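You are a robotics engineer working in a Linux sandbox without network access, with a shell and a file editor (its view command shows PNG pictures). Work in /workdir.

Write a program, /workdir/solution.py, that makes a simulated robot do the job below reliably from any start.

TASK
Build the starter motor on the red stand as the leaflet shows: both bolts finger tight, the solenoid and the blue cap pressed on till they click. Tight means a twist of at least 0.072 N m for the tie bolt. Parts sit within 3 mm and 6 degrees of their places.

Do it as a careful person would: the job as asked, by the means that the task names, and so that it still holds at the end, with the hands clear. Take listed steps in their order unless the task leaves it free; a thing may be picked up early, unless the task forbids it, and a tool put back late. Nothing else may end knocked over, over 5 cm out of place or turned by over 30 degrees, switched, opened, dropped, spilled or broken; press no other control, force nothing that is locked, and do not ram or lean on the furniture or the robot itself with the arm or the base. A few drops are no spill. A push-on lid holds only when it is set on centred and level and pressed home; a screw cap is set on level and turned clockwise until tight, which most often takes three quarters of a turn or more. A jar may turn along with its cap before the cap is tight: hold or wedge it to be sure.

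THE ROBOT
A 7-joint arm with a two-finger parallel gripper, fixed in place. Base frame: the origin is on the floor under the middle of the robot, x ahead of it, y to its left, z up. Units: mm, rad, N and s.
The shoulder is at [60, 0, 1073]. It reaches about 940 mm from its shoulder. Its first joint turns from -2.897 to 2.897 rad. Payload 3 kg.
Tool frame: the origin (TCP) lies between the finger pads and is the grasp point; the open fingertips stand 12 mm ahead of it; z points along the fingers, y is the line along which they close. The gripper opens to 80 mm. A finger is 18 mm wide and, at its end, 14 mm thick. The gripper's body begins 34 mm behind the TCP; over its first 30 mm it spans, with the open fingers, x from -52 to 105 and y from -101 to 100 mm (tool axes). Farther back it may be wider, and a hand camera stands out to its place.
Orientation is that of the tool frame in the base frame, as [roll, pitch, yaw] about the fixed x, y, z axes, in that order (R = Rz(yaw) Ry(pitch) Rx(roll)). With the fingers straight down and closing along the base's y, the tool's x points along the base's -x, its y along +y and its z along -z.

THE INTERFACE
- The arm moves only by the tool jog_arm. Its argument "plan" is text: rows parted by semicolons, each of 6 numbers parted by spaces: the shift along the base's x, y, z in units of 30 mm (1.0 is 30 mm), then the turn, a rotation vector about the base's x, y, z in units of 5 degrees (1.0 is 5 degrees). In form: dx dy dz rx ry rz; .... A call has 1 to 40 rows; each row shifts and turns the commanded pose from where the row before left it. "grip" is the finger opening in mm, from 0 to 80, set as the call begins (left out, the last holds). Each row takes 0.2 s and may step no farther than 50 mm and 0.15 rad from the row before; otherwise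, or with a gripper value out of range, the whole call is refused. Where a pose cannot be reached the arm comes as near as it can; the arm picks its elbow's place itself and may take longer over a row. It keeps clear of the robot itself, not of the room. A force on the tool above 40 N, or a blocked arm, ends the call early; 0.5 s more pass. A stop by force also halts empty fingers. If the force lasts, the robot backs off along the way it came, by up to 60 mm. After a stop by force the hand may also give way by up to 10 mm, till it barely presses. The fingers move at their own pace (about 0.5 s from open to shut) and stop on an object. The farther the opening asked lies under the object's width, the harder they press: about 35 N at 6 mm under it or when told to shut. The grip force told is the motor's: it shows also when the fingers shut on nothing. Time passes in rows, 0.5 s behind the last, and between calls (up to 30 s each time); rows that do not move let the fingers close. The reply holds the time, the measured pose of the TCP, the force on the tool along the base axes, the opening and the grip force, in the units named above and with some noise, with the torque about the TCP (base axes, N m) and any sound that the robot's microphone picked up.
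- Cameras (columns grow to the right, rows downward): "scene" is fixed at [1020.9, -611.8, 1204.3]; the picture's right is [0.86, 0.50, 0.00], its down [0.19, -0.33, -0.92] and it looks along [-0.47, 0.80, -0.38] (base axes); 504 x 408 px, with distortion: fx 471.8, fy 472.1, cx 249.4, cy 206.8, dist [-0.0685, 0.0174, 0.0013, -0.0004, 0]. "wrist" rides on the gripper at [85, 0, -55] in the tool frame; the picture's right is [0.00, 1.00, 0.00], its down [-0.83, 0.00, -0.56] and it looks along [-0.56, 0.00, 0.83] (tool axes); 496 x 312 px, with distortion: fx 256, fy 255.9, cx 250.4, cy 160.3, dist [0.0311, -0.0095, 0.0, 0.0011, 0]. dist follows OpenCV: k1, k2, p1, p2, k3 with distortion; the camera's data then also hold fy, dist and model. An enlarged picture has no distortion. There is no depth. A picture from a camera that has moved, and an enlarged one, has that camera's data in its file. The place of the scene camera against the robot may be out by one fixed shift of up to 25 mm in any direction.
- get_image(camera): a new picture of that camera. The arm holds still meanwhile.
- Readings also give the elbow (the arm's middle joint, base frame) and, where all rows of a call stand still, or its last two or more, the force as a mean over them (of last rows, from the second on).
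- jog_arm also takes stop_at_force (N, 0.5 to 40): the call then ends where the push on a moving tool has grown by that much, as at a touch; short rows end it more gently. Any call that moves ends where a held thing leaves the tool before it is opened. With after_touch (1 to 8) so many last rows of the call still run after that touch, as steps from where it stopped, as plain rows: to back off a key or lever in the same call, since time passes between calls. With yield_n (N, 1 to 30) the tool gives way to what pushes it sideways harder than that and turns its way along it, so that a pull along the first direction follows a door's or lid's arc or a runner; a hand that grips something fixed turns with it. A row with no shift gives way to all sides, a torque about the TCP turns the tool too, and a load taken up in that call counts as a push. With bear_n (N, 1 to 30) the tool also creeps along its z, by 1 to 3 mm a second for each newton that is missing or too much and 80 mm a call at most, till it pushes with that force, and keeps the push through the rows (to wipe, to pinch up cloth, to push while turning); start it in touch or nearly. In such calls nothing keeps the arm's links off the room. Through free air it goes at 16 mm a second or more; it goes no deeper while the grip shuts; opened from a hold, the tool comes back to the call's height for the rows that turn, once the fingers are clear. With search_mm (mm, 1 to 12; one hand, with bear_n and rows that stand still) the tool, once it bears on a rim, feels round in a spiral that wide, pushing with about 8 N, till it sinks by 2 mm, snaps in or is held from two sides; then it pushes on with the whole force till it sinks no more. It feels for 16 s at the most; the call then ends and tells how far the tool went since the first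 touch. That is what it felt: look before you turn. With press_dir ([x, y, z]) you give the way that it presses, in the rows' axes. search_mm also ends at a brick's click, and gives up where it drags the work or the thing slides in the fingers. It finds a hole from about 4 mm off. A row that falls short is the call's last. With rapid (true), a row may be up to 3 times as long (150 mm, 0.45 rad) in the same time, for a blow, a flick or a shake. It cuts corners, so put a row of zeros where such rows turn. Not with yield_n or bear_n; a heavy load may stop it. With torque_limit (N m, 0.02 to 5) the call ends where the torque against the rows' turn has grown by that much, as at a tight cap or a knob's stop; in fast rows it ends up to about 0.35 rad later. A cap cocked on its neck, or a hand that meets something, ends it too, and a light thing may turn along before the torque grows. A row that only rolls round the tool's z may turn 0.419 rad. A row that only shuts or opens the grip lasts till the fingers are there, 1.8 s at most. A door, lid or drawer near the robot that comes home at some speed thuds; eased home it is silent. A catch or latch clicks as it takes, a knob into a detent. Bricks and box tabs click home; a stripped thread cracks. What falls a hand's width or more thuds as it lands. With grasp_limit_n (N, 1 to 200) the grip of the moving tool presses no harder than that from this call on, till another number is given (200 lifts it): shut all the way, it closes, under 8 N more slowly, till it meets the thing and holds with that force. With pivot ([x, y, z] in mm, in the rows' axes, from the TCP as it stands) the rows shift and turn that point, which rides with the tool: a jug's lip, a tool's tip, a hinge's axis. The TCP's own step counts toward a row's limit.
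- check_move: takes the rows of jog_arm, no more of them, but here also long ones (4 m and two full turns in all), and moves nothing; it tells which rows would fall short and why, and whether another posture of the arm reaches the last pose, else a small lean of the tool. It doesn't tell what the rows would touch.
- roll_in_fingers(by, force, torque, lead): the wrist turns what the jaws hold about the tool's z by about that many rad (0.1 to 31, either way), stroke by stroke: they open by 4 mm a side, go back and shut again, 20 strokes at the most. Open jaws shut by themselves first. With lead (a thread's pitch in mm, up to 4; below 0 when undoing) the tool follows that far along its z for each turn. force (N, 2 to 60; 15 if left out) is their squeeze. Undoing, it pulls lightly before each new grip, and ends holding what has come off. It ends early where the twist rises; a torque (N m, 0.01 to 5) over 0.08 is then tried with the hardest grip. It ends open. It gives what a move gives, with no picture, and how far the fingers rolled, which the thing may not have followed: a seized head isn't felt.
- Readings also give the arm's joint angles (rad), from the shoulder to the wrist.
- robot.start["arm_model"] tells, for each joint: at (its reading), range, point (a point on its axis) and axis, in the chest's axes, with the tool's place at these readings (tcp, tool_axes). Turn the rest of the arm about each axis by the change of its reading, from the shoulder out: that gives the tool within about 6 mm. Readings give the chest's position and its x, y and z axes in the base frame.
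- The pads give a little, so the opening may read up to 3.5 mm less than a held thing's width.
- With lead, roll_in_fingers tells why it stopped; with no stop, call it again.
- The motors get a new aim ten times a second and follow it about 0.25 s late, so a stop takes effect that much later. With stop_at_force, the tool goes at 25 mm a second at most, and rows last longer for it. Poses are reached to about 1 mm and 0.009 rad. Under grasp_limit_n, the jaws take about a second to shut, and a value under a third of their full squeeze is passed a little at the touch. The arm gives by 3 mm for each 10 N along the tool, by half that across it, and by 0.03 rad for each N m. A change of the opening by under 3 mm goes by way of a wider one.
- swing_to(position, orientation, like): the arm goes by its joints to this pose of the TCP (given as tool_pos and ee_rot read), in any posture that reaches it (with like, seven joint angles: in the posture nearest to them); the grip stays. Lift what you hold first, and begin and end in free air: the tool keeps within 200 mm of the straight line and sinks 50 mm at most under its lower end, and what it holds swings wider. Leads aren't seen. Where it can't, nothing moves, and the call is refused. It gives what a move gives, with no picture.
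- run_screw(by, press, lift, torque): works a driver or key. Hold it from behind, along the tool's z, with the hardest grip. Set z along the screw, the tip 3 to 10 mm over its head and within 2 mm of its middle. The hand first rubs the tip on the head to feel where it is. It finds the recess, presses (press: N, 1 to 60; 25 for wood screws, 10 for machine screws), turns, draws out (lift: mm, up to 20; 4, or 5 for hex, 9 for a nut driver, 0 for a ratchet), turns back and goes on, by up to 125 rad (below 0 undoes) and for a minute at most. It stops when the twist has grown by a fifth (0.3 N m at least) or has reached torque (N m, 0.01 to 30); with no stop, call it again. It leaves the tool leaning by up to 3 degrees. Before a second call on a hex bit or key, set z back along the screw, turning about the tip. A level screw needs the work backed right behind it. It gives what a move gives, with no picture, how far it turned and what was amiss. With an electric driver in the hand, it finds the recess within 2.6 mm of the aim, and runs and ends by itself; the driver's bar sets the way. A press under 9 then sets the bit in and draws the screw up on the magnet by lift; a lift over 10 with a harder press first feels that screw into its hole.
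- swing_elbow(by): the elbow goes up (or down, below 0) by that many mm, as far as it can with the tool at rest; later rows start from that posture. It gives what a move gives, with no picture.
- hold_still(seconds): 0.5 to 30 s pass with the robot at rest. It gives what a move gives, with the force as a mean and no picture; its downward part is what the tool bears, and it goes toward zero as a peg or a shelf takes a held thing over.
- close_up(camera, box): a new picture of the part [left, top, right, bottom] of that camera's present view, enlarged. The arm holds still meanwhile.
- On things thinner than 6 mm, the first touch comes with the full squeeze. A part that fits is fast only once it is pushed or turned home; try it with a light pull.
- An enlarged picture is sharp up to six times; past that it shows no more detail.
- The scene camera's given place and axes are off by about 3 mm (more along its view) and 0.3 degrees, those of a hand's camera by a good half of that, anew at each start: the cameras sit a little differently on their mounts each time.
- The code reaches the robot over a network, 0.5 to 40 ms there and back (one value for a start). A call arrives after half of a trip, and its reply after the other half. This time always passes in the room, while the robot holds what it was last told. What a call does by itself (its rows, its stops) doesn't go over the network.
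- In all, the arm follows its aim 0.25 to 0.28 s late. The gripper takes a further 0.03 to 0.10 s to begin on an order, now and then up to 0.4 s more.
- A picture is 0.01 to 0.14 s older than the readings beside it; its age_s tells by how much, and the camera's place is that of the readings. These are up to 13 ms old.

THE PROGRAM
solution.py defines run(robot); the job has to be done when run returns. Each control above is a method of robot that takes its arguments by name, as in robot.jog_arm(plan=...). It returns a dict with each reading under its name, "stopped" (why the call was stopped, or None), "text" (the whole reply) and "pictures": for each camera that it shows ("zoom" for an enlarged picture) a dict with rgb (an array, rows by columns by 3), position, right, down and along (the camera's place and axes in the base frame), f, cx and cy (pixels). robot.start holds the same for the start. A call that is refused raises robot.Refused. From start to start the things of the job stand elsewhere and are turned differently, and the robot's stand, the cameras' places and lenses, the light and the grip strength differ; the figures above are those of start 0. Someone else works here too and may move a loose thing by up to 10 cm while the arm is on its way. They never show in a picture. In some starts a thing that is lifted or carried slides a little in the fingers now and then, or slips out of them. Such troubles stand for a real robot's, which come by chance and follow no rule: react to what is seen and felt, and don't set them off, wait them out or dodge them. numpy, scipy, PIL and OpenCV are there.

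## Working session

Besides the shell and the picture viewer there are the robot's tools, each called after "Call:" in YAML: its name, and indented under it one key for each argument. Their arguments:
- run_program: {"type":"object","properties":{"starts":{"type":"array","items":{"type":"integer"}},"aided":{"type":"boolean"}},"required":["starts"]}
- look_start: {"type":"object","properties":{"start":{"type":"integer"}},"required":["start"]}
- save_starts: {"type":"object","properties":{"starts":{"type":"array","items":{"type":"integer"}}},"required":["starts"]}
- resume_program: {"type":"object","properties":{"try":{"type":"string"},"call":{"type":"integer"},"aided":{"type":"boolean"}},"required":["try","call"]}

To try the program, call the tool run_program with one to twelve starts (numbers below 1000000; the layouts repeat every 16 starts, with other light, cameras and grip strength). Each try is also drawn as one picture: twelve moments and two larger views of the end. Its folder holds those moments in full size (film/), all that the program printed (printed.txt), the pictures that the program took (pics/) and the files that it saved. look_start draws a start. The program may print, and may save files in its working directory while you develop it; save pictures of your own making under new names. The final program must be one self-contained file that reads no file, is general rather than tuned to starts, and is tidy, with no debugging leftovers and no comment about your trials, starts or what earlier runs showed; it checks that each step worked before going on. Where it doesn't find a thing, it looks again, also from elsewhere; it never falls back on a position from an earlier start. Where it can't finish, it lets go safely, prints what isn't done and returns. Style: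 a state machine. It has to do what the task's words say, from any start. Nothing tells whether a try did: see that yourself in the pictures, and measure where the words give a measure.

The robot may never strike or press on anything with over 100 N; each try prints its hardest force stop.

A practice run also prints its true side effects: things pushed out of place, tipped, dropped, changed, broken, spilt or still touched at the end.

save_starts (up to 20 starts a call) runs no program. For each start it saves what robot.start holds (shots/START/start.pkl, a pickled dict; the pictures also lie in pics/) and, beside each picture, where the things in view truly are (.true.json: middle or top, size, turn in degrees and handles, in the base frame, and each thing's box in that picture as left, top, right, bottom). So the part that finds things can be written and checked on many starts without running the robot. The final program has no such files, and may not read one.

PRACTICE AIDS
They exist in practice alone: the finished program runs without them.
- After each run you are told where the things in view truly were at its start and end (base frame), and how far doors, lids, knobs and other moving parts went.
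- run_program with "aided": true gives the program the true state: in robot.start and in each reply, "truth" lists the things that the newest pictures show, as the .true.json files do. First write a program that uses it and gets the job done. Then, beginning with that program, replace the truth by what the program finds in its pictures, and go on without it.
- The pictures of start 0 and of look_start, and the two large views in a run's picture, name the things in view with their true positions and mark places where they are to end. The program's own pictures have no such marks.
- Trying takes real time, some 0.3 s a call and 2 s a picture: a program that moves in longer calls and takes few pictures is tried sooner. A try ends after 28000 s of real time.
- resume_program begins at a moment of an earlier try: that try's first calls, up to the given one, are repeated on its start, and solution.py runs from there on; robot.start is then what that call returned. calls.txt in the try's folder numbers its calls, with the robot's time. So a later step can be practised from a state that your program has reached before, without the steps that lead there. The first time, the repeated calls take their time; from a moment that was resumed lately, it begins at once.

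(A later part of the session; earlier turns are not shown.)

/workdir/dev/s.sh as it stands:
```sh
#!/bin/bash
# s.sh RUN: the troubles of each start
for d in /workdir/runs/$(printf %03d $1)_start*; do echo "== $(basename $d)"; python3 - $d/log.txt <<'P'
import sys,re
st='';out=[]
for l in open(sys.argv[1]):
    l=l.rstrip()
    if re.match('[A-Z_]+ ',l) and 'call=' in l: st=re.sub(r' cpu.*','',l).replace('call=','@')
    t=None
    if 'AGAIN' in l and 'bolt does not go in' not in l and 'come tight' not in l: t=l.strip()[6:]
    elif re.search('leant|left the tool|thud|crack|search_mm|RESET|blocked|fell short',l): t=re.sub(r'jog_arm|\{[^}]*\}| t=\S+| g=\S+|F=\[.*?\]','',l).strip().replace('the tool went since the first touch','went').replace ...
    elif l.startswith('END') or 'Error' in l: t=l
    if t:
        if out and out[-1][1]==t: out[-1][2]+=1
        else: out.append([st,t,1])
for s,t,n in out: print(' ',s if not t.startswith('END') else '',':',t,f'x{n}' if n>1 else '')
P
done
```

Call:
run_program:
  starts: [64,65,66,68,69,70,71,73,74,76,78,79]

```text
start 64: the program ran to its end; ended at 798 s after 383 calls; force stops 0; side effects: sm carrier on the floor; picture: runs/030_start64/film.png
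truly, at the start (base frame, mm): pinion drive middle [521.0, 564.0, 770.0], turned 33.0 degrees; planet carrier middle [702.0, 354.0, 772.0], turned 89.0 degrees; planet gear middle [311.0, 397.0, 746.0], turned -3.0 degrees; planet gear middle [369.0, 411.0, 746.0], turned -31.0 degrees; planet gear middle [597.0, 437.0, 746.0], turned 140.0 degrees; ring gear middle [549.0, 135.0, 762.0], turned -98.0 degrees; bearing disc middle [843.0, 70.0, 746.0], turned 44.0 degrees; rewound armature middle [441.0, 540.0, 822.0], turned -45.0 degrees; field yoke middle [927.0, -75.0, 774.0], turned -42.0 degrees; brush ring middle [774.0, -116.0, 748.0], turned -85.0 degrees; rear bracket middle [660.0, -25.0, 754.0], turned 113.0 degrees; solenoid core middle [571.0, -1.0, 768.0], turned 48.0 degrees; return spring middle [449.0, 456.0, 802.0], turned -57.0 degrees; tie bolt middle [482.0, 502.0, 818.0], turned -45.0 degrees; tie bolt middle [516.0, 468.0, 818.0], turned -45.0 degrees; solenoid can middle [709.0, 171.0, 781.0], turned -82.0 degrees
truly, at the end (base frame, mm): pinion drive middle [597.0, 293.0, 800.0], turned -150.0 degrees; planet gear middle [311.0, 397.0, 746.0], turned -3.0 degrees; planet gear middle [369.0, 411.0, 746.0], turned -31.0 degrees; ring gear middle [546.0, 118.0, 762.0], turned -88.0 degrees; bearing disc middle [843.0, 70.0, 746.0], turned 44.0 degrees; rewound armature middle [441.0, 540.0, 822.0], turned -45.0 degrees; field yoke middle [927.0, -75.0, 774.0], turned -42.0 degrees; brush ring middle [774.0, -116.0, 748.0], turned -85.0 degrees; rear bracket middle [660.0, -25.0, 754.0], turned 113.0 degrees; tie bolt middle [482.0, 502.0, 818.0], turned -45.0 degrees; tie bolt middle [516.0, 468.0, 818.0], turned -45.0 degrees; solenoid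 can middle [637.0, 254.0, 853.0], turned -45.0 degrees; dust cap middle [887.0, 123.0, 747.0], turned 74.0 degrees; leaflet middle [868.0, 400.0, 873.0], turned -44.0 degrees
solution.py:1950: UserWarning: Gimbal lock detected. Setting third angle to zero since it is not possible to uniquely determine all angles.
  if not self.strays or (lead := likeliest(self.strays)).score < 0.13:
gave up planet carrier the part could not be gripped
The starter motor is built.

start 65: the program ran to its end; ended at 522 s after 237 calls; force stops 0; side effects: none; picture: runs/030_start65/film.png
truly, at the start (base frame, mm): pinion drive middle [506.0, 253.0, 770.0], turned 87.0 degrees; planet carrier middle [625.0, 257.0, 772.0], turned 18.0 degrees; planet gear middle [589.0, 323.0, 746.0], turned -98.0 degrees; planet gear middle [521.0, 71.0, 746.0], turned 21.0 degrees; planet gear middle [508.0, 187.0, 746.0], turned -126.0 degrees; ring gear middle [815.0, -188.0, 762.0], turned -11.0 degrees; bearing disc middle [777.0, -49.0, 746.0], turned 155.0 degrees; rewound armature middle [744.0, 370.0, 822.0], turned -90.0 degrees; field yoke middle [674.0, -83.0, 774.0], turned -163.0 degrees; brush ring middle [502.0, -115.0, 748.0], turned 74.0 degrees; rear bracket middle [794.0, 160.0, 754.0], turned -131.0 degrees; solenoid core middle [581.0, -34.0, 768.0], turned -176.0 degrees; return spring middle [679.0, 278.0, 802.0], turned -103.0 degrees; tie bolt middle [745.0, 315.0, 818.0], turned -90.0 degrees; tie bolt middle [745.0, 267.0, 818.0], turned -90.0 degrees; solenoid can middle [543.0, -314.0, 781.0], turned 89.0 degrees
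truly, at the end (base frame, mm): pinion drive middle [680.0, 85.0, 800.0], turned 177.0 degrees; planet carrier middle [660.0, 120.0, 817.0], turned 31.0 degrees; planet gear middle [589.0, 323.0, 746.0], turned -98.0 degrees; planet gear middle [521.0, 71.0, 746.0], turned 21.0 degrees; planet gear middle [508.0, 187.0, 746.0], turned -126.0 degrees; ring gear middle [815.0, -188.0, 762.0], turned -11.0 degrees; bearing disc middle [777.0, -49.0, 746.0], turned 155.0 degrees; rewound armature middle [678.0, 370.0, 818.0], turned -138.0 degrees; field yoke middle [674.0, -83.0, 774.0], turned -163.0 degrees; brush ring middle [502.0, -115.0, 748.0], turned 74.0 degrees; rear bracket middle [794.0, 160.0, 754.0], turned -131.0 degrees; solenoid core middle [680.0, 29.0, 822.0], turned -149.0 degrees; return spring middle [740.0, 322.0, 802.0], turned -22.0 degrees; tie bolt middle [745.0, 315.0, 818.0], turned -90.0 degrees; tie bolt middle [745.0, 267.0, 818.0], turned -90.0 degrees; solenoid can middle [543.0, -314.0, 781.0], turned 89.0 degrees
gave up planet carrier the hand cannot get at the part
solution.py:1950: UserWarning: Gimbal lock detected. Setting third angle to zero since it is not possible to uniquely determine all angles.
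  if not self.strays or (lead := likeliest(self.strays)).score < 0.13:
gave up return spring the hand cannot get at the part
Stopped at the return spring: the hand cannot get at the part.
Not done: return spring, solenoid can

start 66: the program ran to its end; ended at 2104 s after 832 calls; force stops 0; side effects: none; picture: runs/030_start66/film.png
truly, at the start (base frame, mm): pinion drive middle [318.0, 823.0, 770.0], turned 123.0 degrees; planet carrier middle [321.0, 536.0, 772.0], turned -86.0 degrees; planet gear middle [219.0, 855.0, 746.0], turned -172.0 degrees; planet gear middle [183.0, 550.0, 746.0], turned -83.0 degrees; planet gear middle [421.0, 622.0, 746.0], turned 137.0 degrees; ring gear middle [745.0, 205.0, 762.0], turned -45.0 degrees; bearing disc middle [559.0, 244.0, 746.0], turned -137.0 degrees; rewound armature middle [300.0, 752.0, 822.0], turned -45.0 degrees; field yoke middle [501.0, 653.0, 774.0], turned 109.0 degrees; brush ring middle [722.0, 481.0, 748.0], turned -54.0 degrees; rear bracket middle [594.0, 328.0, 754.0], turned -133.0 degrees; solenoid core middle [562.0, 558.0, 768.0], turned -165.0 degrees; return spring middle [339.0, 654.0, 802.0], turned -41.0 degrees; tie bolt middle [340.0, 714.0, 818.0], turned -45.0 degrees; tie bolt middle [374.0, 680.0, 818.0], turned -45.0 degrees; solenoid can middle [686.0, 270.0, 781.0], turned -129.0 degrees
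truly, at the end (base frame, mm): ring gear middle [456.0, 505.0, 834.0], turned 29.0 degrees; field yoke middle [456.0, 505.0, 886.0], turned 93.0 degrees; rear bracket middle [456.0, 506.0, 934.0], turned -45.0 degrees; tie bolt middle [430.0, 479.0, 875.0], turned -50.0 degrees; tie bolt middle [482.0, 532.0, 875.0], turned -64.0 degrees; solenoid can middle [496.0, 466.0, 854.0], turned -47.0 degrees; dust cap middle [456.0, 506.0, 946.0], turned -40.0 degrees; leaflet middle [725.0, 715.0, 873.0], turned -43.0 degrees
solution.py:1950: UserWarning: Gimbal lock detected. Setting third angle to zero since it is not possible to uniquely determine all angles.
  if not self.strays or (lead := likeliest(self.strays)).score < 0.13:
The starter motor is built.

start 68: the program ran to its end; ended at 454 s after 218 calls; force stops 0; side effects: none; picture: runs/030_start68/film.png
truly, at the start (base frame, mm): pinion drive middle [279.0, 438.0, 770.0], turned 33.0 degrees; planet carrier middle [109.0, 668.0, 772.0], turned -124.0 degrees; planet gear middle [192.0, 336.0, 746.0], turned 162.0 degrees; planet gear middle [457.0, 586.0, 746.0], turned 75.0 degrees; planet gear middle [242.0, 394.0, 746.0], turned 163.0 degrees; ring gear middle [555.0, 389.0, 762.0], turned 144.0 degrees; bearing disc middle [485.0, 235.0, 746.0], turned 152.0 degrees; rewound armature middle [229.0, 682.0, 822.0], turned -45.0 degrees; field yoke middle [519.0, 477.0, 774.0], turned -45.0 degrees; brush ring middle [626.0, 46.0, 748.0], turned 52.0 degrees; rear bracket middle [320.0, 257.0, 754.0], turned -49.0 degrees; solenoid core middle [522.0, 309.0, 768.0], turned 20.0 degrees; return spring middle [255.0, 595.0, 802.0], turned -68.0 degrees; tie bolt middle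 [270.0, 643.0, 818.0], turned -45.0 degrees; tie bolt middle [303.0, 610.0, 818.0], turned -45.0 degrees; solenoid can middle [516.0, 112.0, 781.0], turned -178.0 degrees
truly, at the end (base frame, mm): pinion drive middle [386.0, 435.0, 800.0], turned 122.0 degrees; planet carrier middle [275.0, 499.0, 769.0], turned -132.0 degrees; planet gear middle [192.0, 336.0, 746.0], turned 162.0 degrees; planet gear middle [457.0, 586.0, 746.0], turned 75.0 degrees; planet gear middle [242.0, 394.0, 746.0], turned 163.0 degrees; ring gear middle [555.0, 389.0, 762.0], turned 144.0 degrees; bearing disc middle [485.0, 235.0, 746.0], turned 152.0 degrees; rewound armature middle [229.0, 682.0, 822.0], turned -45.0 degrees; field yoke middle [519.0, 477.0, 774.0], turned -45.0 degrees; brush ring middle [626.0, 46.0, 748.0], turned 52.0 degrees; rear bracket middle [320.0, 257.0, 754.0], turned -49.0 degrees; solenoid core middle [425.0, 395.0, 822.0], turned -17.0 degrees; return spring middle [291.0, 468.0, 745.0], turned -129.0 degrees; tie bolt middle [270.0, 643.0, 818.0], turned -45.0 degrees; tie bolt middle [303.0, 610.0, 818.0], turned -45.0 degrees; solenoid can middle [516.0, 112.0, 781.0], turned -178.0 degrees
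gave up planet carrier the hand cannot get at the part
solution.py:1950: UserWarning: Gimbal lock detected. Setting third angle to zero since it is not possible to uniquely determine all angles.
  if not self.strays or (lead := likeliest(self.strays)).score < 0.13:
gave up return spring the hand cannot get at the part
Stopped at the return spring: the hand cannot get at the part.
Not done: return spring, solenoid can

start 69: the program ran to its end; ended at 915 s after 417 calls; force stops 0; side effects: none; picture: runs/030_start69/film.png
truly, at the start (base frame, mm): pinion drive middle [492.0, 548.0, 770.0], turned -24.0 degrees; planet carrier middle [424.0, 611.0, 772.0], turned -52.0 degrees; planet gear middle [201.0, 415.0, 746.0], turned 132.0 degrees; planet gear middle [205.0, 520.0, 746.0], turned -41.0 degrees; planet gear middle [348.0, 730.0, 746.0], turned 37.0 degrees; ring gear middle [296.0, 314.0, 762.0], turned 138.0 degrees; bearing disc middle [540.0, 34.0, 746.0], turned 113.0 degrees; rewound armature middle [264.0, 646.0, 822.0], turned -45.0 degrees; field yoke middle [810.0, 342.0, 774.0], turned -63.0 degrees; brush ring middle [786.0, 146.0, 748.0], turned -16.0 degrees; rear bracket middle [551.0, 271.0, 754.0], turned 137.0 degrees; solenoid core middle [418.0, 244.0, 768.0], turned 153.0 degrees; return spring middle [287.0, 530.0, 802.0], turned -34.0 degrees; tie bolt middle [305.0, 608.0, 818.0], turned -45.0 degrees; tie bolt middle [339.0, 574.0, 818.0], turned -45.0 degrees; solenoid can middle [656.0, 43.0, 781.0], turned 100.0 degrees
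truly, at the end (base frame, mm): pinion drive middle [421.0, 400.0, 800.0], turned 48.0 degrees; planet carrier middle [421.0, 399.0, 816.0], turned -44.0 degrees; planet gear middle [431.0, 409.0, 844.0], turned 91.0 degrees; planet gear middle [407.0, 402.0, 844.0], turned -83.0 degrees; planet gear middle [348.0, 730.0, 746.0], turned 37.0 degrees; ring gear middle [296.0, 314.0, 762.0], turned 138.0 degrees; bearing disc middle [540.0, 34.0, 746.0], turned 113.0 degrees; rewound armature middle [264.0, 646.0, 822.0], turned -45.0 degrees; field yoke middle [810.0, 342.0, 774.0], turned -63.0 degrees; brush ring middle [786.0, 146.0, 748.0], turned -16.0 degrees; rear bracket middle [551.0, 271.0, 754.0], turned 137.0 degrees; tie bolt middle [305.0, 608.0, 818.0], turned -45.0 degrees; tie bolt middle [339.0, 574.0, 818.0], turned -45.0 degrees; solenoid can middle [460.0, 360.0, 853.0], turned 136.0 degrees; dust cap middle [462.0, 104.0, 747.0], turned 38.0 degrees; leaflet middle [660.0, 591.0, 873.0], turned -46.0 degrees
gave up planet gear the arm met something on its way
solution.py:1950: UserWarning: Gimbal lock detected. Setting third angle to zero since it is not possible to uniquely determine all angles.
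  if not self.strays or (lead := likeliest(self.strays)).score < 0.13:
The starter motor is built.

start 70: the program ran to its end; ended at 556 s after 290 calls; force stops 0; side effects: none; picture: runs/030_start70/film.png
truly, at the start (base frame, mm): pinion drive middle [629.0, 257.0, 770.0], turned 146.0 degrees; planet carrier middle [651.0, -197.0, 772.0], turned -148.0 degrees; planet gear middle [569.0, 251.0, 746.0], turned -93.0 degrees; planet gear middle [553.0, -157.0, 746.0], turned 93.0 degrees; planet gear middle [834.0, -20.0, 746.0], turned -6.0 degrees; ring gear middle [511.0, -397.0, 762.0], turned 23.0 degrees; bearing disc middle [696.0, -530.0, 746.0], turned 164.0 degrees; rewound armature middle [744.0, 220.0, 822.0], turned -90.0 degrees; field yoke middle [767.0, -227.0, 774.0], turned 38.0 degrees; brush ring middle [707.0, -361.0, 748.0], turned -149.0 degrees; rear bracket middle [823.0, -436.0, 754.0], turned 166.0 degrees; solenoid core middle [559.0, -216.0, 768.0], turned 17.0 degrees; return spring middle [705.0, 120.0, 802.0], turned -82.0 degrees; tie bolt middle [746.0, 165.0, 818.0], turned -90.0 degrees; tie bolt middle [746.0, 117.0, 818.0], turned -90.0 degrees; solenoid can middle [610.0, -522.0, 781.0], turned 53.0 degrees
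truly, at the end (base frame, mm): pinion drive middle [680.0, -65.0, 800.0], turned -153.0 degrees; planet carrier middle [594.0, -327.0, 756.0], turned 168.0 degrees; planet gear middle [569.0, 251.0, 746.0], turned -93.0 degrees; planet gear middle [553.0, -157.0, 746.0], turned 93.0 degrees; planet gear middle [834.0, -20.0, 746.0], turned -6.0 degrees; ring gear middle [511.0, -397.0, 762.0], turned 23.0 degrees; bearing disc middle [696.0, -530.0, 746.0], turned 164.0 degrees; rewound armature middle [744.0, 220.0, 822.0], turned -90.0 degrees; field yoke middle [767.0, -227.0, 774.0], turned 38.0 degrees; brush ring middle [707.0, -361.0, 748.0], turned -149.0 degrees; rear bracket middle [823.0, -436.0, 754.0], turned 166.0 degrees; tie bolt middle [746.0, 165.0, 818.0], turned -90.0 degrees; tie bolt middle [746.0, 117.0, 818.0], turned -90.0 degrees; solenoid can middle [680.0, -121.0, 853.0], turned 89.0 degrees; dust cap middle [489.0, -312.0, 747.0], turned -120.0 degrees; leaflet middle [981.0, -105.0, 873.0], turned -83.0 degrees
gave up planet carrier the part was not where it had been seen
The starter motor is built.

start 71: the program ran to its end; ended at 1786 s after 676 calls; force stops 0; side effects: none; picture: runs/030_start71/film.png
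truly, at the start (base frame, mm): pinion drive middle [182.0, 517.0, 770.0], turned -2.0 degrees; planet carrier middle [413.0, 752.0, 772.0], turned 170.0 degrees; planet gear middle [168.0, 611.0, 746.0], turned 85.0 degrees; planet gear middle [556.0, 629.0, 746.0], turned 163.0 degrees; planet gear middle [337.0, 599.0, 746.0], turned -46.0 degrees; ring gear middle [537.0, 334.0, 762.0], turned 3.0 degrees; bearing disc middle [649.0, 256.0, 746.0], turned -95.0 degrees; rewound armature middle [264.0, 788.0, 822.0], turned -45.0 degrees; field yoke middle [398.0, 409.0, 774.0], turned 38.0 degrees; brush ring middle [288.0, 555.0, 748.0], turned -137.0 degrees; rear bracket middle [604.0, 151.0, 754.0], turned -119.0 degrees; solenoid core middle [793.0, 238.0, 768.0], turned 65.0 degrees; return spring middle [293.0, 716.0, 802.0], turned -40.0 degrees; tie bolt middle [305.0, 750.0, 818.0], turned -45.0 degrees; tie bolt middle [339.0, 716.0, 818.0], turned -45.0 degrees; solenoid can middle [677.0, 438.0, 781.0], turned -170.0 degrees
truly, at the end (base frame, mm): ring gear middle [421.0, 541.0, 834.0], turned 63.0 degrees; field yoke middle [421.0, 541.0, 886.0], turned 37.0 degrees; rear bracket middle [420.0, 541.0, 934.0], turned -45.0 degrees; tie bolt middle [395.0, 515.0, 875.0], turned -54.0 degrees; tie bolt middle [447.0, 567.0, 875.0], turned -54.0 degrees; solenoid can middle [460.0, 501.0, 853.0], turned -44.0 degrees; dust cap middle [420.0, 541.0, 945.0], turned -133.0 degrees; leaflet middle [643.0, 742.0, 873.0], turned -45.0 degrees
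solution.py:1950: UserWarning: Gimbal lock detected. Setting third angle to zero since it is not possible to uniquely determine all angles.
  if not self.strays or (lead := likeliest(self.strays)).score < 0.13:
The starter motor is built.

start 73: the program ran to its end; ended at 1703 s after 667 calls; force stops 0; side effects: none; picture: runs/030_start73/film.png
truly, at the start (base frame, mm): pinion drive middle [334.0, 663.0, 770.0], turned 30.0 degrees; planet carrier middle [150.0, 523.0, 772.0], turned 136.0 degrees; planet gear middle [332.0, 440.0, 746.0], turned 142.0 degrees; planet gear middle [68.0, 709.0, 746.0], turned -57.0 degrees; planet gear middle [475.0, 657.0, 746.0], turned 54.0 degrees; ring gear middle [578.0, 362.0, 762.0], turned 66.0 degrees; bearing disc middle [325.0, 269.0, 746.0], turned 6.0 degrees; rewound armature middle [194.0, 788.0, 822.0], turned -45.0 degrees; field yoke middle [699.0, 147.0, 774.0], turned -178.0 degrees; brush ring middle [576.0, 507.0, 748.0], turned -156.0 degrees; rear bracket middle [216.0, 454.0, 754.0], turned 97.0 degrees; solenoid core middle [496.0, 151.0, 768.0], turned 29.0 degrees; return spring middle [222.0, 676.0, 802.0], turned -70.0 degrees; tie bolt middle [234.0, 750.0, 818.0], turned -45.0 degrees; tie bolt middle [268.0, 716.0, 818.0], turned -45.0 degrees; solenoid can middle [419.0, 395.0, 781.0], turned 49.0 degrees
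truly, at the end (base frame, mm): ring gear middle [350.0, 541.0, 835.0], turned 126.0 degrees; field yoke middle [349.0, 542.0, 886.0], turned -133.0 degrees; rear bracket middle [347.0, 544.0, 934.0], turned 126.0 degrees; return spring middle [227.0, 402.0, 745.0], turned 17.0 degrees; tie bolt middle [376.0, 567.0, 875.0], turned 56.0 degrees; tie bolt middle [324.0, 515.0, 875.0], turned -124.0 degrees; solenoid can middle [419.0, 395.0, 781.0], turned 49.0 degrees; dust cap middle [363.0, 341.0, 747.0], turned 15.0 degrees
solution.py:1950: UserWarning: Gimbal lock detected. Setting third angle to zero since it is not possible to uniquely determine all angles.
  if not self.strays or (lead := likeliest(self.strays)).score < 0.13:
gave up return spring row 1 steps farther than a row can; nothing moved
Stopped at the return spring: row 1 steps farther than a row can; nothing moved.
Not done: return spring, solenoid can, blue cap

start 74: the program ran to its end; ended at 2158 s after 901 calls; force stops 1, the hardest at 40 N; side effects: none; picture: runs/030_start74/film.png
truly, at the start (base frame, mm): pinion drive middle [348.0, 301.0, 770.0], turned -41.0 degrees; planet carrier middle [502.0, 611.0, 772.0], turned -169.0 degrees; planet gear middle [252.0, 460.0, 746.0], turned 68.0 degrees; planet gear middle [255.0, 539.0, 746.0], turned 22.0 degrees; ring gear middle [702.0, 55.0, 762.0], turned -136.0 degrees; bearing disc middle [481.0, 219.0, 746.0], turned 175.0 degrees; rewound armature middle [300.0, 682.0, 822.0], turned -45.0 degrees; field yoke middle [645.0, 336.0, 774.0], turned 138.0 degrees; brush ring middle [638.0, 191.0, 748.0], turned -103.0 degrees; rear bracket middle [586.0, 481.0, 754.0], turned -6.0 degrees; solenoid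 core middle [599.0, 96.0, 768.0], turned 12.0 degrees; return spring middle [345.0, 594.0, 802.0], turned -39.0 degrees; tie bolt middle [340.0, 643.0, 818.0], turned -45.0 degrees; tie bolt middle [374.0, 610.0, 818.0], turned -45.0 degrees; solenoid can middle [797.0, 312.0, 781.0], turned -91.0 degrees; dust cap middle [559.0, 145.0, 747.0], turned -61.0 degrees
truly, at the end (base frame, mm): ring gear middle [456.0, 435.0, 835.0], turned -46.0 degrees; bearing disc middle [456.0, 435.0, 856.0], turned -154.0 degrees; rewound armature middle [231.0, 538.0, 761.0], turned -45.0 degrees; field yoke middle [645.0, 336.0, 774.0], turned 138.0 degrees; brush ring middle [638.0, 191.0, 748.0], turned -103.0 degrees; rear bracket middle [586.0, 481.0, 754.0], turned -6.0 degrees; solenoid core middle [496.0, 395.0, 822.0], turned -132.0 degrees; return spring middle [473.0, 423.0, 862.0], turned 50.0 degrees; tie bolt middle [340.0, 643.0, 818.0], turned -45.0 degrees; tie bolt middle [374.0, 610.0, 818.0], turned -45.0 degrees; solenoid can middle [797.0, 312.0, 781.0], turned -91.0 degrees; dust cap middle [559.0, 145.0, 747.0], turned -61.0 degrees; tool box lid middle [392.0, 950.0, 907.0], turned to -0.0 degrees (shut 0.0, open 105.0)
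truly, parts that move: tool box lid turns from 0 (shut) to 105 (open) degrees: -0 at the start, -0 to -0 on the way, -0 at the end
solution.py:1950: UserWarning: Gimbal lock detected. Setting third angle to zero since it is not possible to uniquely determine all angles.
  if not self.strays or (lead := likeliest(self.strays)).score < 0.13:
gave up armature the hand cannot get at the part
gave up return spring the hand cannot get at the part
Stopped at the return spring: the hand cannot get at the part.
Not done: return spring, solenoid can

start 76: the program ran to its end; ended at 598 s after 298 calls; force stops 1, the hardest at 40 N; side effects: sm planet1 on the floor; picture: runs/030_start76/film.png
truly, at the start (base frame, mm): pinion drive middle [482.0, 272.0, 770.0], turned 5.0 degrees; planet carrier middle [486.0, 76.0, 772.0], turned -154.0 degrees; planet gear middle [570.0, 64.0, 746.0], turned 105.0 degrees; ring gear middle [458.0, -107.0, 762.0], turned -117.0 degrees; bearing disc middle [685.0, -266.0, 746.0], turned 154.0 degrees; rewound armature middle [694.0, 220.0, 822.0], turned -90.0 degrees; field yoke middle [687.0, -361.0, 774.0], turned -171.0 degrees; brush ring middle [717.0, -450.0, 748.0], turned 152.0 degrees; rear bracket middle [530.0, -244.0, 754.0], turned -168.0 degrees; solenoid core middle [526.0, -370.0, 768.0], turned -138.0 degrees; return spring middle [658.0, 156.0, 802.0], turned -83.0 degrees; tie bolt middle [696.0, 164.0, 818.0], turned -90.0 degrees; tie bolt middle [696.0, 116.0, 818.0], turned -90.0 degrees; solenoid can middle [759.0, -82.0, 781.0], turned 84.0 degrees; dust cap middle [714.0, -160.0, 747.0], turned -21.0 degrees
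truly, at the end (base frame, mm): pinion drive middle [565.0, 66.0, 759.0], turned 29.0 degrees; planet carrier middle [486.0, 76.0, 772.0], turned -154.0 degrees; planet gear middle [772.0, 150.0, 746.0], turned 122.0 degrees; planet gear middle [760.0, 301.0, 746.0], turned 32.0 degrees; ring gear middle [458.0, -107.0, 762.0], turned -117.0 degrees; bearing disc middle [685.0, -266.0, 746.0], turned 154.0 degrees; rewound armature middle [694.0, 220.0, 822.0], turned -90.0 degrees; field yoke middle [687.0, -361.0, 774.0], turned -171.0 degrees; brush ring middle [717.0, -450.0, 748.0], turned 152.0 degrees; rear bracket middle [530.0, -244.0, 754.0], turned -168.0 degrees; tie bolt middle [696.0, 164.0, 818.0], turned -90.0 degrees; tie bolt middle [696.0, 116.0, 818.0], turned -90.0 degrees; solenoid can middle [630.0, -121.0, 853.0], turned 90.0 degrees; dust cap middle [714.0, -160.0, 747.0], turned -21.0 degrees; leaflet middle [913.0, -156.0, 873.0], turned -89.0 degrees
truly, parts that move: tool box lid turns from 0 (shut) to 105 (open) degrees: -0 at the start, -0 to -0 on the way, -0 at the end
gave up pinion drive the part was lost
The starter motor is built.

start 78: the program ran to its end; ended at 735 s after 369 calls; force stops 0; side effects: none; picture: runs/030_start78/film.png
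truly, at the start (base frame, mm): pinion drive middle [503.0, 213.0, 770.0], turned -41.0 degrees; planet carrier middle [514.0, 117.0, 772.0], turned -121.0 degrees; planet gear middle [564.0, 206.0, 746.0], turned 60.0 degrees; planet gear middle [536.0, 277.0, 746.0], turned 28.0 degrees; ring gear middle [467.0, -317.0, 762.0], turned 143.0 degrees; bearing disc middle [427.0, -224.0, 746.0], turned -119.0 degrees; rewound armature middle [694.0, 370.0, 822.0], turned -90.0 degrees; field yoke middle [681.0, -175.0, 774.0], turned 47.0 degrees; brush ring middle [769.0, 52.0, 748.0], turned -48.0 degrees; rear bracket middle [525.0, -158.0, 754.0], turned -165.0 degrees; solenoid core middle [468.0, -10.0, 768.0], turned 11.0 degrees; return spring middle [647.0, 290.0, 802.0], turned -111.0 degrees; tie bolt middle [696.0, 314.0, 818.0], turned -90.0 degrees; tie bolt middle [696.0, 266.0, 818.0], turned -90.0 degrees; solenoid can middle [775.0, -145.0, 781.0], turned 10.0 degrees; dust cap middle [710.0, -344.0, 747.0], turned 59.0 degrees
truly, at the end (base frame, mm): pinion drive middle [630.0, 85.0, 800.0], turned 42.0 degrees; planet carrier middle [600.0, 217.0, 772.0], turned 102.0 degrees; planet gear middle [564.0, 206.0, 746.0], turned 60.0 degrees; planet gear middle [536.0, 277.0, 746.0], turned 28.0 degrees; planet gear middle [771.0, 382.0, 746.0], turned 48.0 degrees; ring gear middle [467.0, -317.0, 762.0], turned 143.0 degrees; bearing disc middle [427.0, -224.0, 746.0], turned -119.0 degrees; rewound armature middle [694.0, 370.0, 822.0], turned -90.0 degrees; field yoke middle [688.0, -176.0, 774.0], turned 48.0 degrees; brush ring middle [769.0, 52.0, 748.0], turned -48.0 degrees; rear bracket middle [521.0, -162.0, 754.0], turned -157.0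 degrees; tie bolt middle [696.0, 314.0, 818.0], turned -90.0 degrees; tie bolt middle [696.0, 266.0, 818.0], turned -90.0 degrees; solenoid can middle [630.0, 29.0, 853.0], turned 89.0 degrees; dust cap middle [710.0, -344.0, 747.0], turned 59.0 degrees; leaflet middle [953.0, 16.0, 873.0], turned -96.0 degrees
gave up planet carrier the part could not be gripped
solution.py:1950: UserWarning: Gimbal lock detected. Setting third angle to zero since it is not possible to uniquely determine all angles.
  if not self.strays or (lead := likeliest(self.strays)).score < 0.13:
The starter motor is built.

start 79: the program ran to its end; ended at 1873 s after 763 calls; force stops 0; side effects: none; picture: runs/030_start79/film.png
truly, at the start (base frame, mm): pinion drive middle [825.0, 156.0, 770.0], turned -158.0 degrees; planet carrier middle [558.0, 32.0, 772.0], turned -12.0 degrees; planet gear middle [568.0, 165.0, 746.0], turned -144.0 degrees; planet gear middle [790.0, 56.0, 746.0], turned -83.0 degrees; planet gear middle [797.0, 96.0, 746.0], turned 174.0 degrees; ring gear middle [523.0, -158.0, 762.0], turned 119.0 degrees; bearing disc middle [766.0, -188.0, 746.0], turned 168.0 degrees; rewound armature middle [744.0, 320.0, 822.0], turned -90.0 degrees; field yoke middle [663.0, 131.0, 774.0], turned -152.0 degrees; brush ring middle [801.0, -15.0, 748.0], turned -169.0 degrees; rear bracket middle [674.0, -204.0, 754.0], turned 166.0 degrees; solenoid core middle [798.0, -328.0, 768.0], turned 89.0 degrees; return spring middle [715.0, 252.0, 802.0], turned -76.0 degrees; tie bolt middle [746.0, 264.0, 818.0], turned -90.0 degrees; tie bolt middle [746.0, 216.0, 818.0], turned -90.0 degrees; solenoid can middle [638.0, -393.0, 781.0], turned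 98.0 degrees
truly, at the end (base frame, mm): ring gear middle [680.0, 34.0, 834.0], turned 179.0 degrees; field yoke middle [680.0, 35.0, 886.0], turned 178.0 degrees; rear bracket middle [680.0, 34.0, 934.0], turned 90.0 degrees; tie bolt middle [643.0, 35.0, 875.0], turned -149.0 degrees; tie bolt middle [717.0, 35.0, 875.0], turned -139.0 degrees; solenoid can middle [680.0, -21.0, 854.0], turned 91.0 degrees; dust cap middle [680.0, 34.0, 946.0], turned 74.0 degrees; leaflet middle [979.0, 20.0, 873.0], turned -90.0 degrees
The starter motor is built.
```

```bash
cd /workdir; sed -i "s/elif re.search('leant/elif 'partlean' in l and not re.search('partlean [0-7]>0 .*skew \\\\S+ ?\$',l) or 'STROKE' in l: t=l.strip()\n    elif re.search('leant/" dev/s.sh; dev/s.sh 30 | grep -v "the part was lost $" | cut -c1-170
```

```text
== 030_start64
  TAKE pinion drive @77 : harness plan (0, 1, 13, 14) 
  TAKE pinion drive @77 : HARNESS drops pinion drive at row 29/37 stand [-43.  51.  93.] 
  TAKE pinion drive @77 : #83  2  p=[602.4, 362.8, 898.0]  w=31.1 heard: thud 
  APPROACH pinion drive @104 : planet carrier cost 29.4 tilt 0 lean 0>0 partlean 0>0 w42 z54 open 56.0 skew 0,0 PARK 
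  APPROACH pinion drive @119 : pinion drive cost 40.4 tilt 90 lean 2>0 partlean 92>90 w38 z25 open 52.0 skew 0,0 PARK 
  APPROACH pinion drive @139 : pinion drive cost 22.8 tilt 60 lean 31>60 partlean 91>0 w24 z66 open 38.0 skew 0,0 
  TAKE planet carrier @159 : HARNESS drops planet carrier at row 21/24 stand [ -2.  -9. 105.] 
  TAKE planet carrier @159 : #168  2  p=[590.1, 288.3, 899.7]  w=0.0 heard: thud 
  BACK_OFF planet carrier @181 : the part could not be gripped x5
  APPROACH planet carrier @227 : the part was not where it had been seen 
  BACK_OFF planet carrier @238 : the part could not be gripped 
  LET_GO planet carrier @240 : GAVE UP the part could not be gripped 
  TAKE solenoid core @246 : HARNESS drops solenoid core at row 6/20 stand [ 172. -126.    9.] 
  TAKE return spring @293 : HARNESS drops return spring at row 10/30 stand [-134.  -97.    9.] 
  APPROACH return spring @317 : return spring cost 30.7 tilt 90 lean 1>0 partlean 91>90 w12 z11 open 26.0 skew 0,0 PARK 
  APPROACH return spring @336 : return spring cost 19.7 tilt 60 lean 29>60 partlean 89>0 w12 z16 open 26.0 skew 0,0 
   : END left=0 call=383 cpu=128 real=748 
== 030_start65
  TAKE pinion drive @83 : harness plan (1, 7, 14) 
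  TAKE planet carrier @103 : HARNESS drops planet carrier at row 18/22 stand [-33. -23. 105.] 
  LET_GO planet carrier @130 : GAVE UP the hand cannot get at the part 
  TAKE solenoid core @136 : HARNESS drops solenoid core at row 13/16 stand [ 49. -19.  93.] 
  APPROACH return spring @190 : the part was not where it had been seen 
  APPROACH return spring @220 : armature cost 28.9 tilt 0 lean 1>0 partlean 1>0 w24 z90 open 38.0 skew 0,0 PARK 
  LET_GO return spring @235 : GAVE UP the hand cannot get at the part 
   : END left=2 call=237 cpu=105 real=568 
== 030_start66
  TAKE pinion drive @81 : harness plan (0, 1, 13, 14) 
  TAKE pinion drive @81 : HARNESS drops pinion drive at row 11/31 stand [-219.  141.   83.] 
  RAKE pinion drive @104 : STROKE pinion drive cost 58.5 drags True lean 10 by [30. -2.] 
  APPROACH pinion drive @133 : field yoke cost 28.6 tilt 0 lean 0>0 partlean 0>0 w60 z66 open 74.0 skew 0,0 PARK 
  APPROACH pinion drive @153 : pinion drive cost 59.0 tilt 70 lean 32>70 partlean 91>0 w24 z65 open 30.0 skew 0,0 
  TAKE planet carrier @176 : HARNESS drops planet carrier at row 11/20 stand [-85.  -3. 105.] 
  TAKE planet carrier @176 : #184  2  p=[394.8, 563.7, 898.4]  w=48.9 heard: thud 
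  TAKE solenoid core @593 : HARNESS drops solenoid core at row 5/20 stand [114.  91.   9.] 
  TAKE return spring @646 : HARNESS drops return spring at row 38/44 stand [ 37. -81. 125.] 
  TAKE return spring @646 : #653  2  p=[427.1, 421.9, 889.6]  w=18.6 heard: thud 
  INSPECT solenoid can @714 : the part does not sit right x4
   : END left=0 call=832 cpu=222 real=1780 
== 030_start68
  TAKE pinion drive @91 : harness plan (1, 7, 14) 
  TAKE planet carrier @112 : HARNESS drops planet carrier at row 27/32 stand [-52. -33. 106.] 
  TAKE planet carrier @112 : #120  2  p=[326.0, 448.9, 902.6]  w=49.0 heard: thud 
  LET_GO planet carrier @137 : GAVE UP the hand cannot get at the part 
  TAKE solenoid core @143 : HARNESS drops solenoid core at row 6/13 stand [132.   5.  70.] 
  TAKE return spring @191 : HARNESS drops return spring at row 11/34 stand [-107.  -60.   80.] 
  LET_GO return spring @216 : GAVE UP the hand cannot get at the part 
   : END left=2 call=218 cpu=91 real=551 
== 030_start69
  APPROACH pinion drive @85 : the part was not where it had been seen 
  TAKE pinion drive @111 : harness plan (11, 13, 14) 
  DRAW_BACK planet gear @203 : the arm met something on its way x3
  LET_GO planet gear @217 : GAVE UP the arm met something on its way 
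  TAKE solenoid core @223 : HARNESS drops solenoid core at row 9/21 stand [135. -40.  24.] 
  TAKE return spring @270 : HARNESS drops return spring at row 27/34 stand [ 43.  83. 100.] 
  RAKE return spring @294 : STROKE return spring cost 27.5 drags False lean 31 by [36. 35.] 
  RAKE return spring @319 : STROKE return spring cost 24.9 drags True lean 30 by [145. -38.] 
  RAKE return spring @343 : STROKE return spring cost 23.9 drags True lean 18 by [146. -36.] 
  APPROACH return spring @370 : return spring cost 37.3 tilt 70 lean 21>70 partlean 91>0 w12 z22 open 26.0 skew 0,0 
   : END left=0 call=417 cpu=140 real=798 
== 030_start70
  TAKE pinion drive @79 : harness plan (1, 7, 14) 
  TAKE planet carrier @101 : HARNESS drops planet carrier at row 18/21 stand [ 12.  -3. 105.] 
  APPROACH planet carrier @116 : the part was not where it had been seen x3
  BACK_OFF planet carrier @139 : the part could not be gripped 
  APPROACH planet carrier @144 : the part was not where it had been seen x2
  LET_GO planet carrier @151 : GAVE UP the part was not where it had been seen 
  TAKE solenoid core @157 : HARNESS drops solenoid core at row 6/19 stand [175. -26.   9.] 
  TAKE return spring @211 : HARNESS drops return spring at row 15/21 stand [-23.   8. 125.] 
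   : END left=0 call=290 cpu=65 real=514 
== 030_start71
  TAKE pinion drive @82 : harness plan (1, 7, 14) 
  TAKE planet carrier @104 : HARNESS drops planet carrier at row 15/21 stand [ -5.  82. 106.] 
  TAKE planet carrier @104 : #112  2  p=[475.0, 602.4, 901.1]  w=49.3 heard: thud 
  TAKE armature @267 : HARNESS drops armature at row 24/33 stand [-135.  -53.  138.] 
  TAKE armature @267 : #275  2  p=[289.8, 599.9, 971.9]  w=31.6 heard: thud 
  RAKE armature @294 : STROKE armature cost 35.0 drags True lean 15 by [ 13. -79.] 
  RAKE armature @305 : STROKE armature cost 13.5 drags True lean 0 by [ -76. -130.] 
  APPROACH armature @316 : armature cost 11.9 tilt 50 lean 40>50 partlean 90>0 w42 z53 open 56.0 skew 0,0 
  INSERT armature @325 : #331  4  p=[420.8, 540.3, 891.8]  w=40.8 went: [-3.4, 2.8, -24.1] | stopped in row 4: SANK; RESET 
  TAKE return spring @574 : HARNESS drops return spring at row 14/39 stand [-134.  -87.   11.] 
  APPROACH return spring @601 : return spring cost 27.7 tilt 90 lean 10>90 partlean 90>0 w12 z11 open 18.0 skew 0,0 
   : END left=0 call=676 cpu=190 real=1418 
== 030_start73
  TAKE pinion drive @84 : harness plan (11, 13, 14) 
  INSERT pinion drive @93 : #99  4  p=[350.3, 541.2, 833.8]  w=23.5 went: [0.1, -0.4, -25.8] | stopped in row 4: SANK; RESET 
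  CARRY brush ring @284 : #285  30  p=[570.7, 514.1, 816.7]  w=0.0 stopped in row 9: the held thing left the tool; RESET 
  CARRY brush ring @301 : #302  30  p=[562.4, 521.3, 819.2]  w=0.2 stopped in row 10: the held thing left the tool; RESET 
  TAKE tie bolt @365 : HARNESS drops tie bolt at row 30/33 stand [  1.  58. 213.] 
  TAKE tie bolt @365 : #373  2  p=[391.2, 584.4, 1101.1]  w=19.4 heard: thud, thud, thud 
  TAKE tie bolt @404 : #410  12  p=[237.0, 749.7, 946.1]  w=0.1 stopped in row 12: the held thing left the tool; RESET 
  RAKE tie bolt @464 : STROKE tie bolt cost 22.8 drags True lean 18 by [143. -73.] 
  APPROACH tie bolt @479 : tie bolt cost 17.1 tilt 70 lean 17>70 partlean 87>0 w10 z151 open 24.0 skew 0,0 
  TAKE solenoid core @570 : HARNESS drops solenoid core at row 8/26 stand [302. -53.  10.] 
  INSERT solenoid core @606 : #611  4  p=[390.6, 501.1, 835.1]  w=21.4 went: [-0.2, -0.4, -20.8] | stopped in row 4: SANK; RESET 
  TAKE return spring @621 : HARNESS drops return spring at row 22/38 stand [ -59. -150.   99.] 
  LET_GO return spring @665 : GAVE UP row 1 steps farther than a row can; nothing moved 
   : END left=3 call=667 cpu=184 real=1825 
== 030_start74
  TAKE pinion drive @84 : harness plan (0, 7, 11) 
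  TAKE pinion drive @84 : HARNESS drops pinion drive at row 9/23 stand [  12. -100.   43.] 
  APPROACH pinion drive @108 : pinion drive cost 19.2 tilt 60 lean 30>60 partlean 90>0 w24 z66 open 38.0 skew 0,0 
  TAKE armature @267 : HARNESS drops armature at row 7/31 stand [-223.  -46.   68.] 
  CHOOSE armature @399 : parts are missing 
  APPROACH armature @461 : the part was not where it had been seen 
  BACK_OFF armature @473 : the part could not be gripped x3
  APPROACH armature @497 : the part was not where it had been seen x2
  LET_GO armature @562 : GAVE UP the hand cannot get at the part 
  TAKE solenoid core @569 : HARNESS drops solenoid core at row 17/28 stand [150. -14.  10.] 
  TAKE solenoid core @569 : #575  2  p=[554.6, 319.6, 797.2]  w=5.6 stops so far: 1, the hardest at 40 N | stopped in row 1: the force on the tool passed its limit at 40 
  TAKE return spring @619 : HARNESS drops return spring at row 23/28 stand [ 19.   4. 140.] 
  CHOOSE return spring @839 : parts are missing 
  LET_GO return spring @899 : GAVE UP the hand cannot get at the part 
   : END left=2 call=901 cpu=427 real=1652 
== 030_start76
  TAKE pinion drive @81 : harness plan (0, 7, 11) 
  TAKE pinion drive @81 : HARNESS drops pinion drive at row 21/24 stand [-19.  -8.  93.] 
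  TAKE pinion drive @81 : #89  2  p=[622.7, -44.7, 896.5]  w=31.3 heard: thud 
  TAKE pinion drive @81 : #90  2  p=[622.7, -44.7, 896.5]  w=0.0 heard: thud, thud 
  LOSE pinion drive @90 : the part was lost x13
  TAKE solenoid core @170 : HARNESS drops solenoid core at row 8/20 stand [204. -10.  15.] 
  TAKE solenoid core @170 : #179  2  p=[620.9, -269.7, 797.7]  w=5.4 stops so far: 1, the hardest at 40 N | stopped in row 1: the force on the tool passed its limit at 40
  TAKE return spring @226 : HARNESS drops return spring at row 9/20 stand [-86.  13.  78.] 
   : END left=0 call=298 cpu=82 real=546 
== 030_start78
  TAKE pinion drive @88 : harness plan (1, 7, 14) 
  TAKE planet carrier @111 : HARNESS drops planet carrier at row 11/14 stand [ -5. -19. 106.] 
  APPROACH planet carrier @128 : the part was not where it had been seen x2
  BACK_OFF planet carrier @144 : the part could not be gripped x5
  APPROACH planet carrier @201 : the part was not where it had been seen 
  BACK_OFF planet carrier @213 : the part could not be gripped 
  LET_GO planet carrier @215 : GAVE UP the part could not be gripped 
  TAKE solenoid core @221 : HARNESS drops solenoid core at row 15/19 stand [ 92. -18.  93.] 
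  TAKE solenoid core @221 : #226  15  p=[586.9, -56.0, 792.4]  w=0.0 stopped in row 12: the held thing left the tool; RESET 
  APPROACH solenoid core @246 : solenoid core cost 30.1 tilt 80 lean 10>80 partlean 82>0 w22 z43 open 36.0 skew 0,0 
  APPROACH return spring @270 : the part was not where it had been seen 
  TAKE return spring @295 : HARNESS drops return spring at row 29/39 stand [-45. -83. 107.] 
  TAKE return spring @295 : #300  2  p=[545.2, 127.8, 869.0]  w=18.7 heard: thud 
  APPROACH return spring @319 : return spring cost 32.8 tilt 95 lean 4>95 partlean 91>0 w12 z11 open 26.0 skew 0,0 
  INSERT return spring @331 : #336  19  p=[632.4, 21.4, 852.9]  w=10.3 the wrist leant on something, up to 42 N | hardest press of base, trunk or arm so far: 37 N | stops
  INSERT return spring @331 : #337  6  p=[632.3, 20.9, 852.1]  w=10.3 the wrist leant on something, up to 19 N | hardest press of base, trunk or arm so far: 37 N | stops 
  INSERT return spring @331 : #338  5  p=[632.1, 20.7, 852.3]  w=10.3 the wrist leant on something, up to 19 N | hardest press of base, trunk or arm so far: 37 N | stops 
  INSERT return spring @331 : #339  4  p=[632.2, 20.4, 851.2]  w=10.3 the wrist leant on something, up to 40 N | hardest press of base, trunk or arm so far: 37 N | stops 
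  RELEASE return spring @339 : #340  2  p=[633.6, 20.3, 851.2]  w=18.3 the wrist leant on something, up to 12 N | hardest press of base, trunk or arm so far: 37 N | stops
  RELEASE return spring @339 : #341  11  p=[633.3, 19.1, 886.9]  w=18.3 the wrist leant on something, up to 8 N | hardest press of base, trunk or arm so far: 37 N | stops
   : END left=0 call=369 cpu=103 real=666 
== 030_start79
  TAKE pinion drive @83 : harness plan (0, 1, 13, 14) 
  TAKE pinion drive @83 : HARNESS drops pinion drive at row 5/17 stand [-114.  111.   61.] 
  TAKE planet carrier @135 : HARNESS drops planet carrier at row 8/15 stand [  2. -82. 105.] 
  TAKE planet carrier @135 : #142  2  p=[596.7, 33.8, 898.9]  w=49.3 heard: thud 
  APPROACH ring gear @253 : brush ring cost 37.0 tilt 0 lean 0>0 partlean 0>0 w47 z18 open 61.0 skew 0,0 PARK 
  TAKE solenoid core @545 : HARNESS drops solenoid core at row 12/30 stand [243.  15.  11.] 
  TAKE return spring @595 : HARNESS drops return spring at row 38/46 stand [ 29. -91.  89.] 
  INSPECT solenoid can @657 : the part does not sit right x4
   : END left=0 call=763 cpu=168 real=1406 <stdin>:8: SyntaxWarning: invalid escape sequence '\S'
<stdin>:8: SyntaxWarning: invalid escape sequence '\S'
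<stdin>:8: SyntaxWarning: invalid escape sequence '\S'
<stdin>:8: SyntaxWarning: invalid escape sequence '\S'
<stdin>:8: SyntaxWarning: invalid escape sequence '\S'
<stdin>:8: SyntaxWarning: invalid escape sequence '\S'
<stdin>:8: SyntaxWarning: invalid escape sequence '\S'
<stdin>:8: SyntaxWarning: invalid escape sequence '\S'
<stdin>:8: SyntaxWarning: invalid escape sequence '\S'
<stdin>:8: SyntaxWarning: invalid escape sequence '\S'
<stdin>:8: SyntaxWarning: invalid escape sequence '\S'
<stdin>:8: SyntaxWarning: invalid escape sequence '\S'
```

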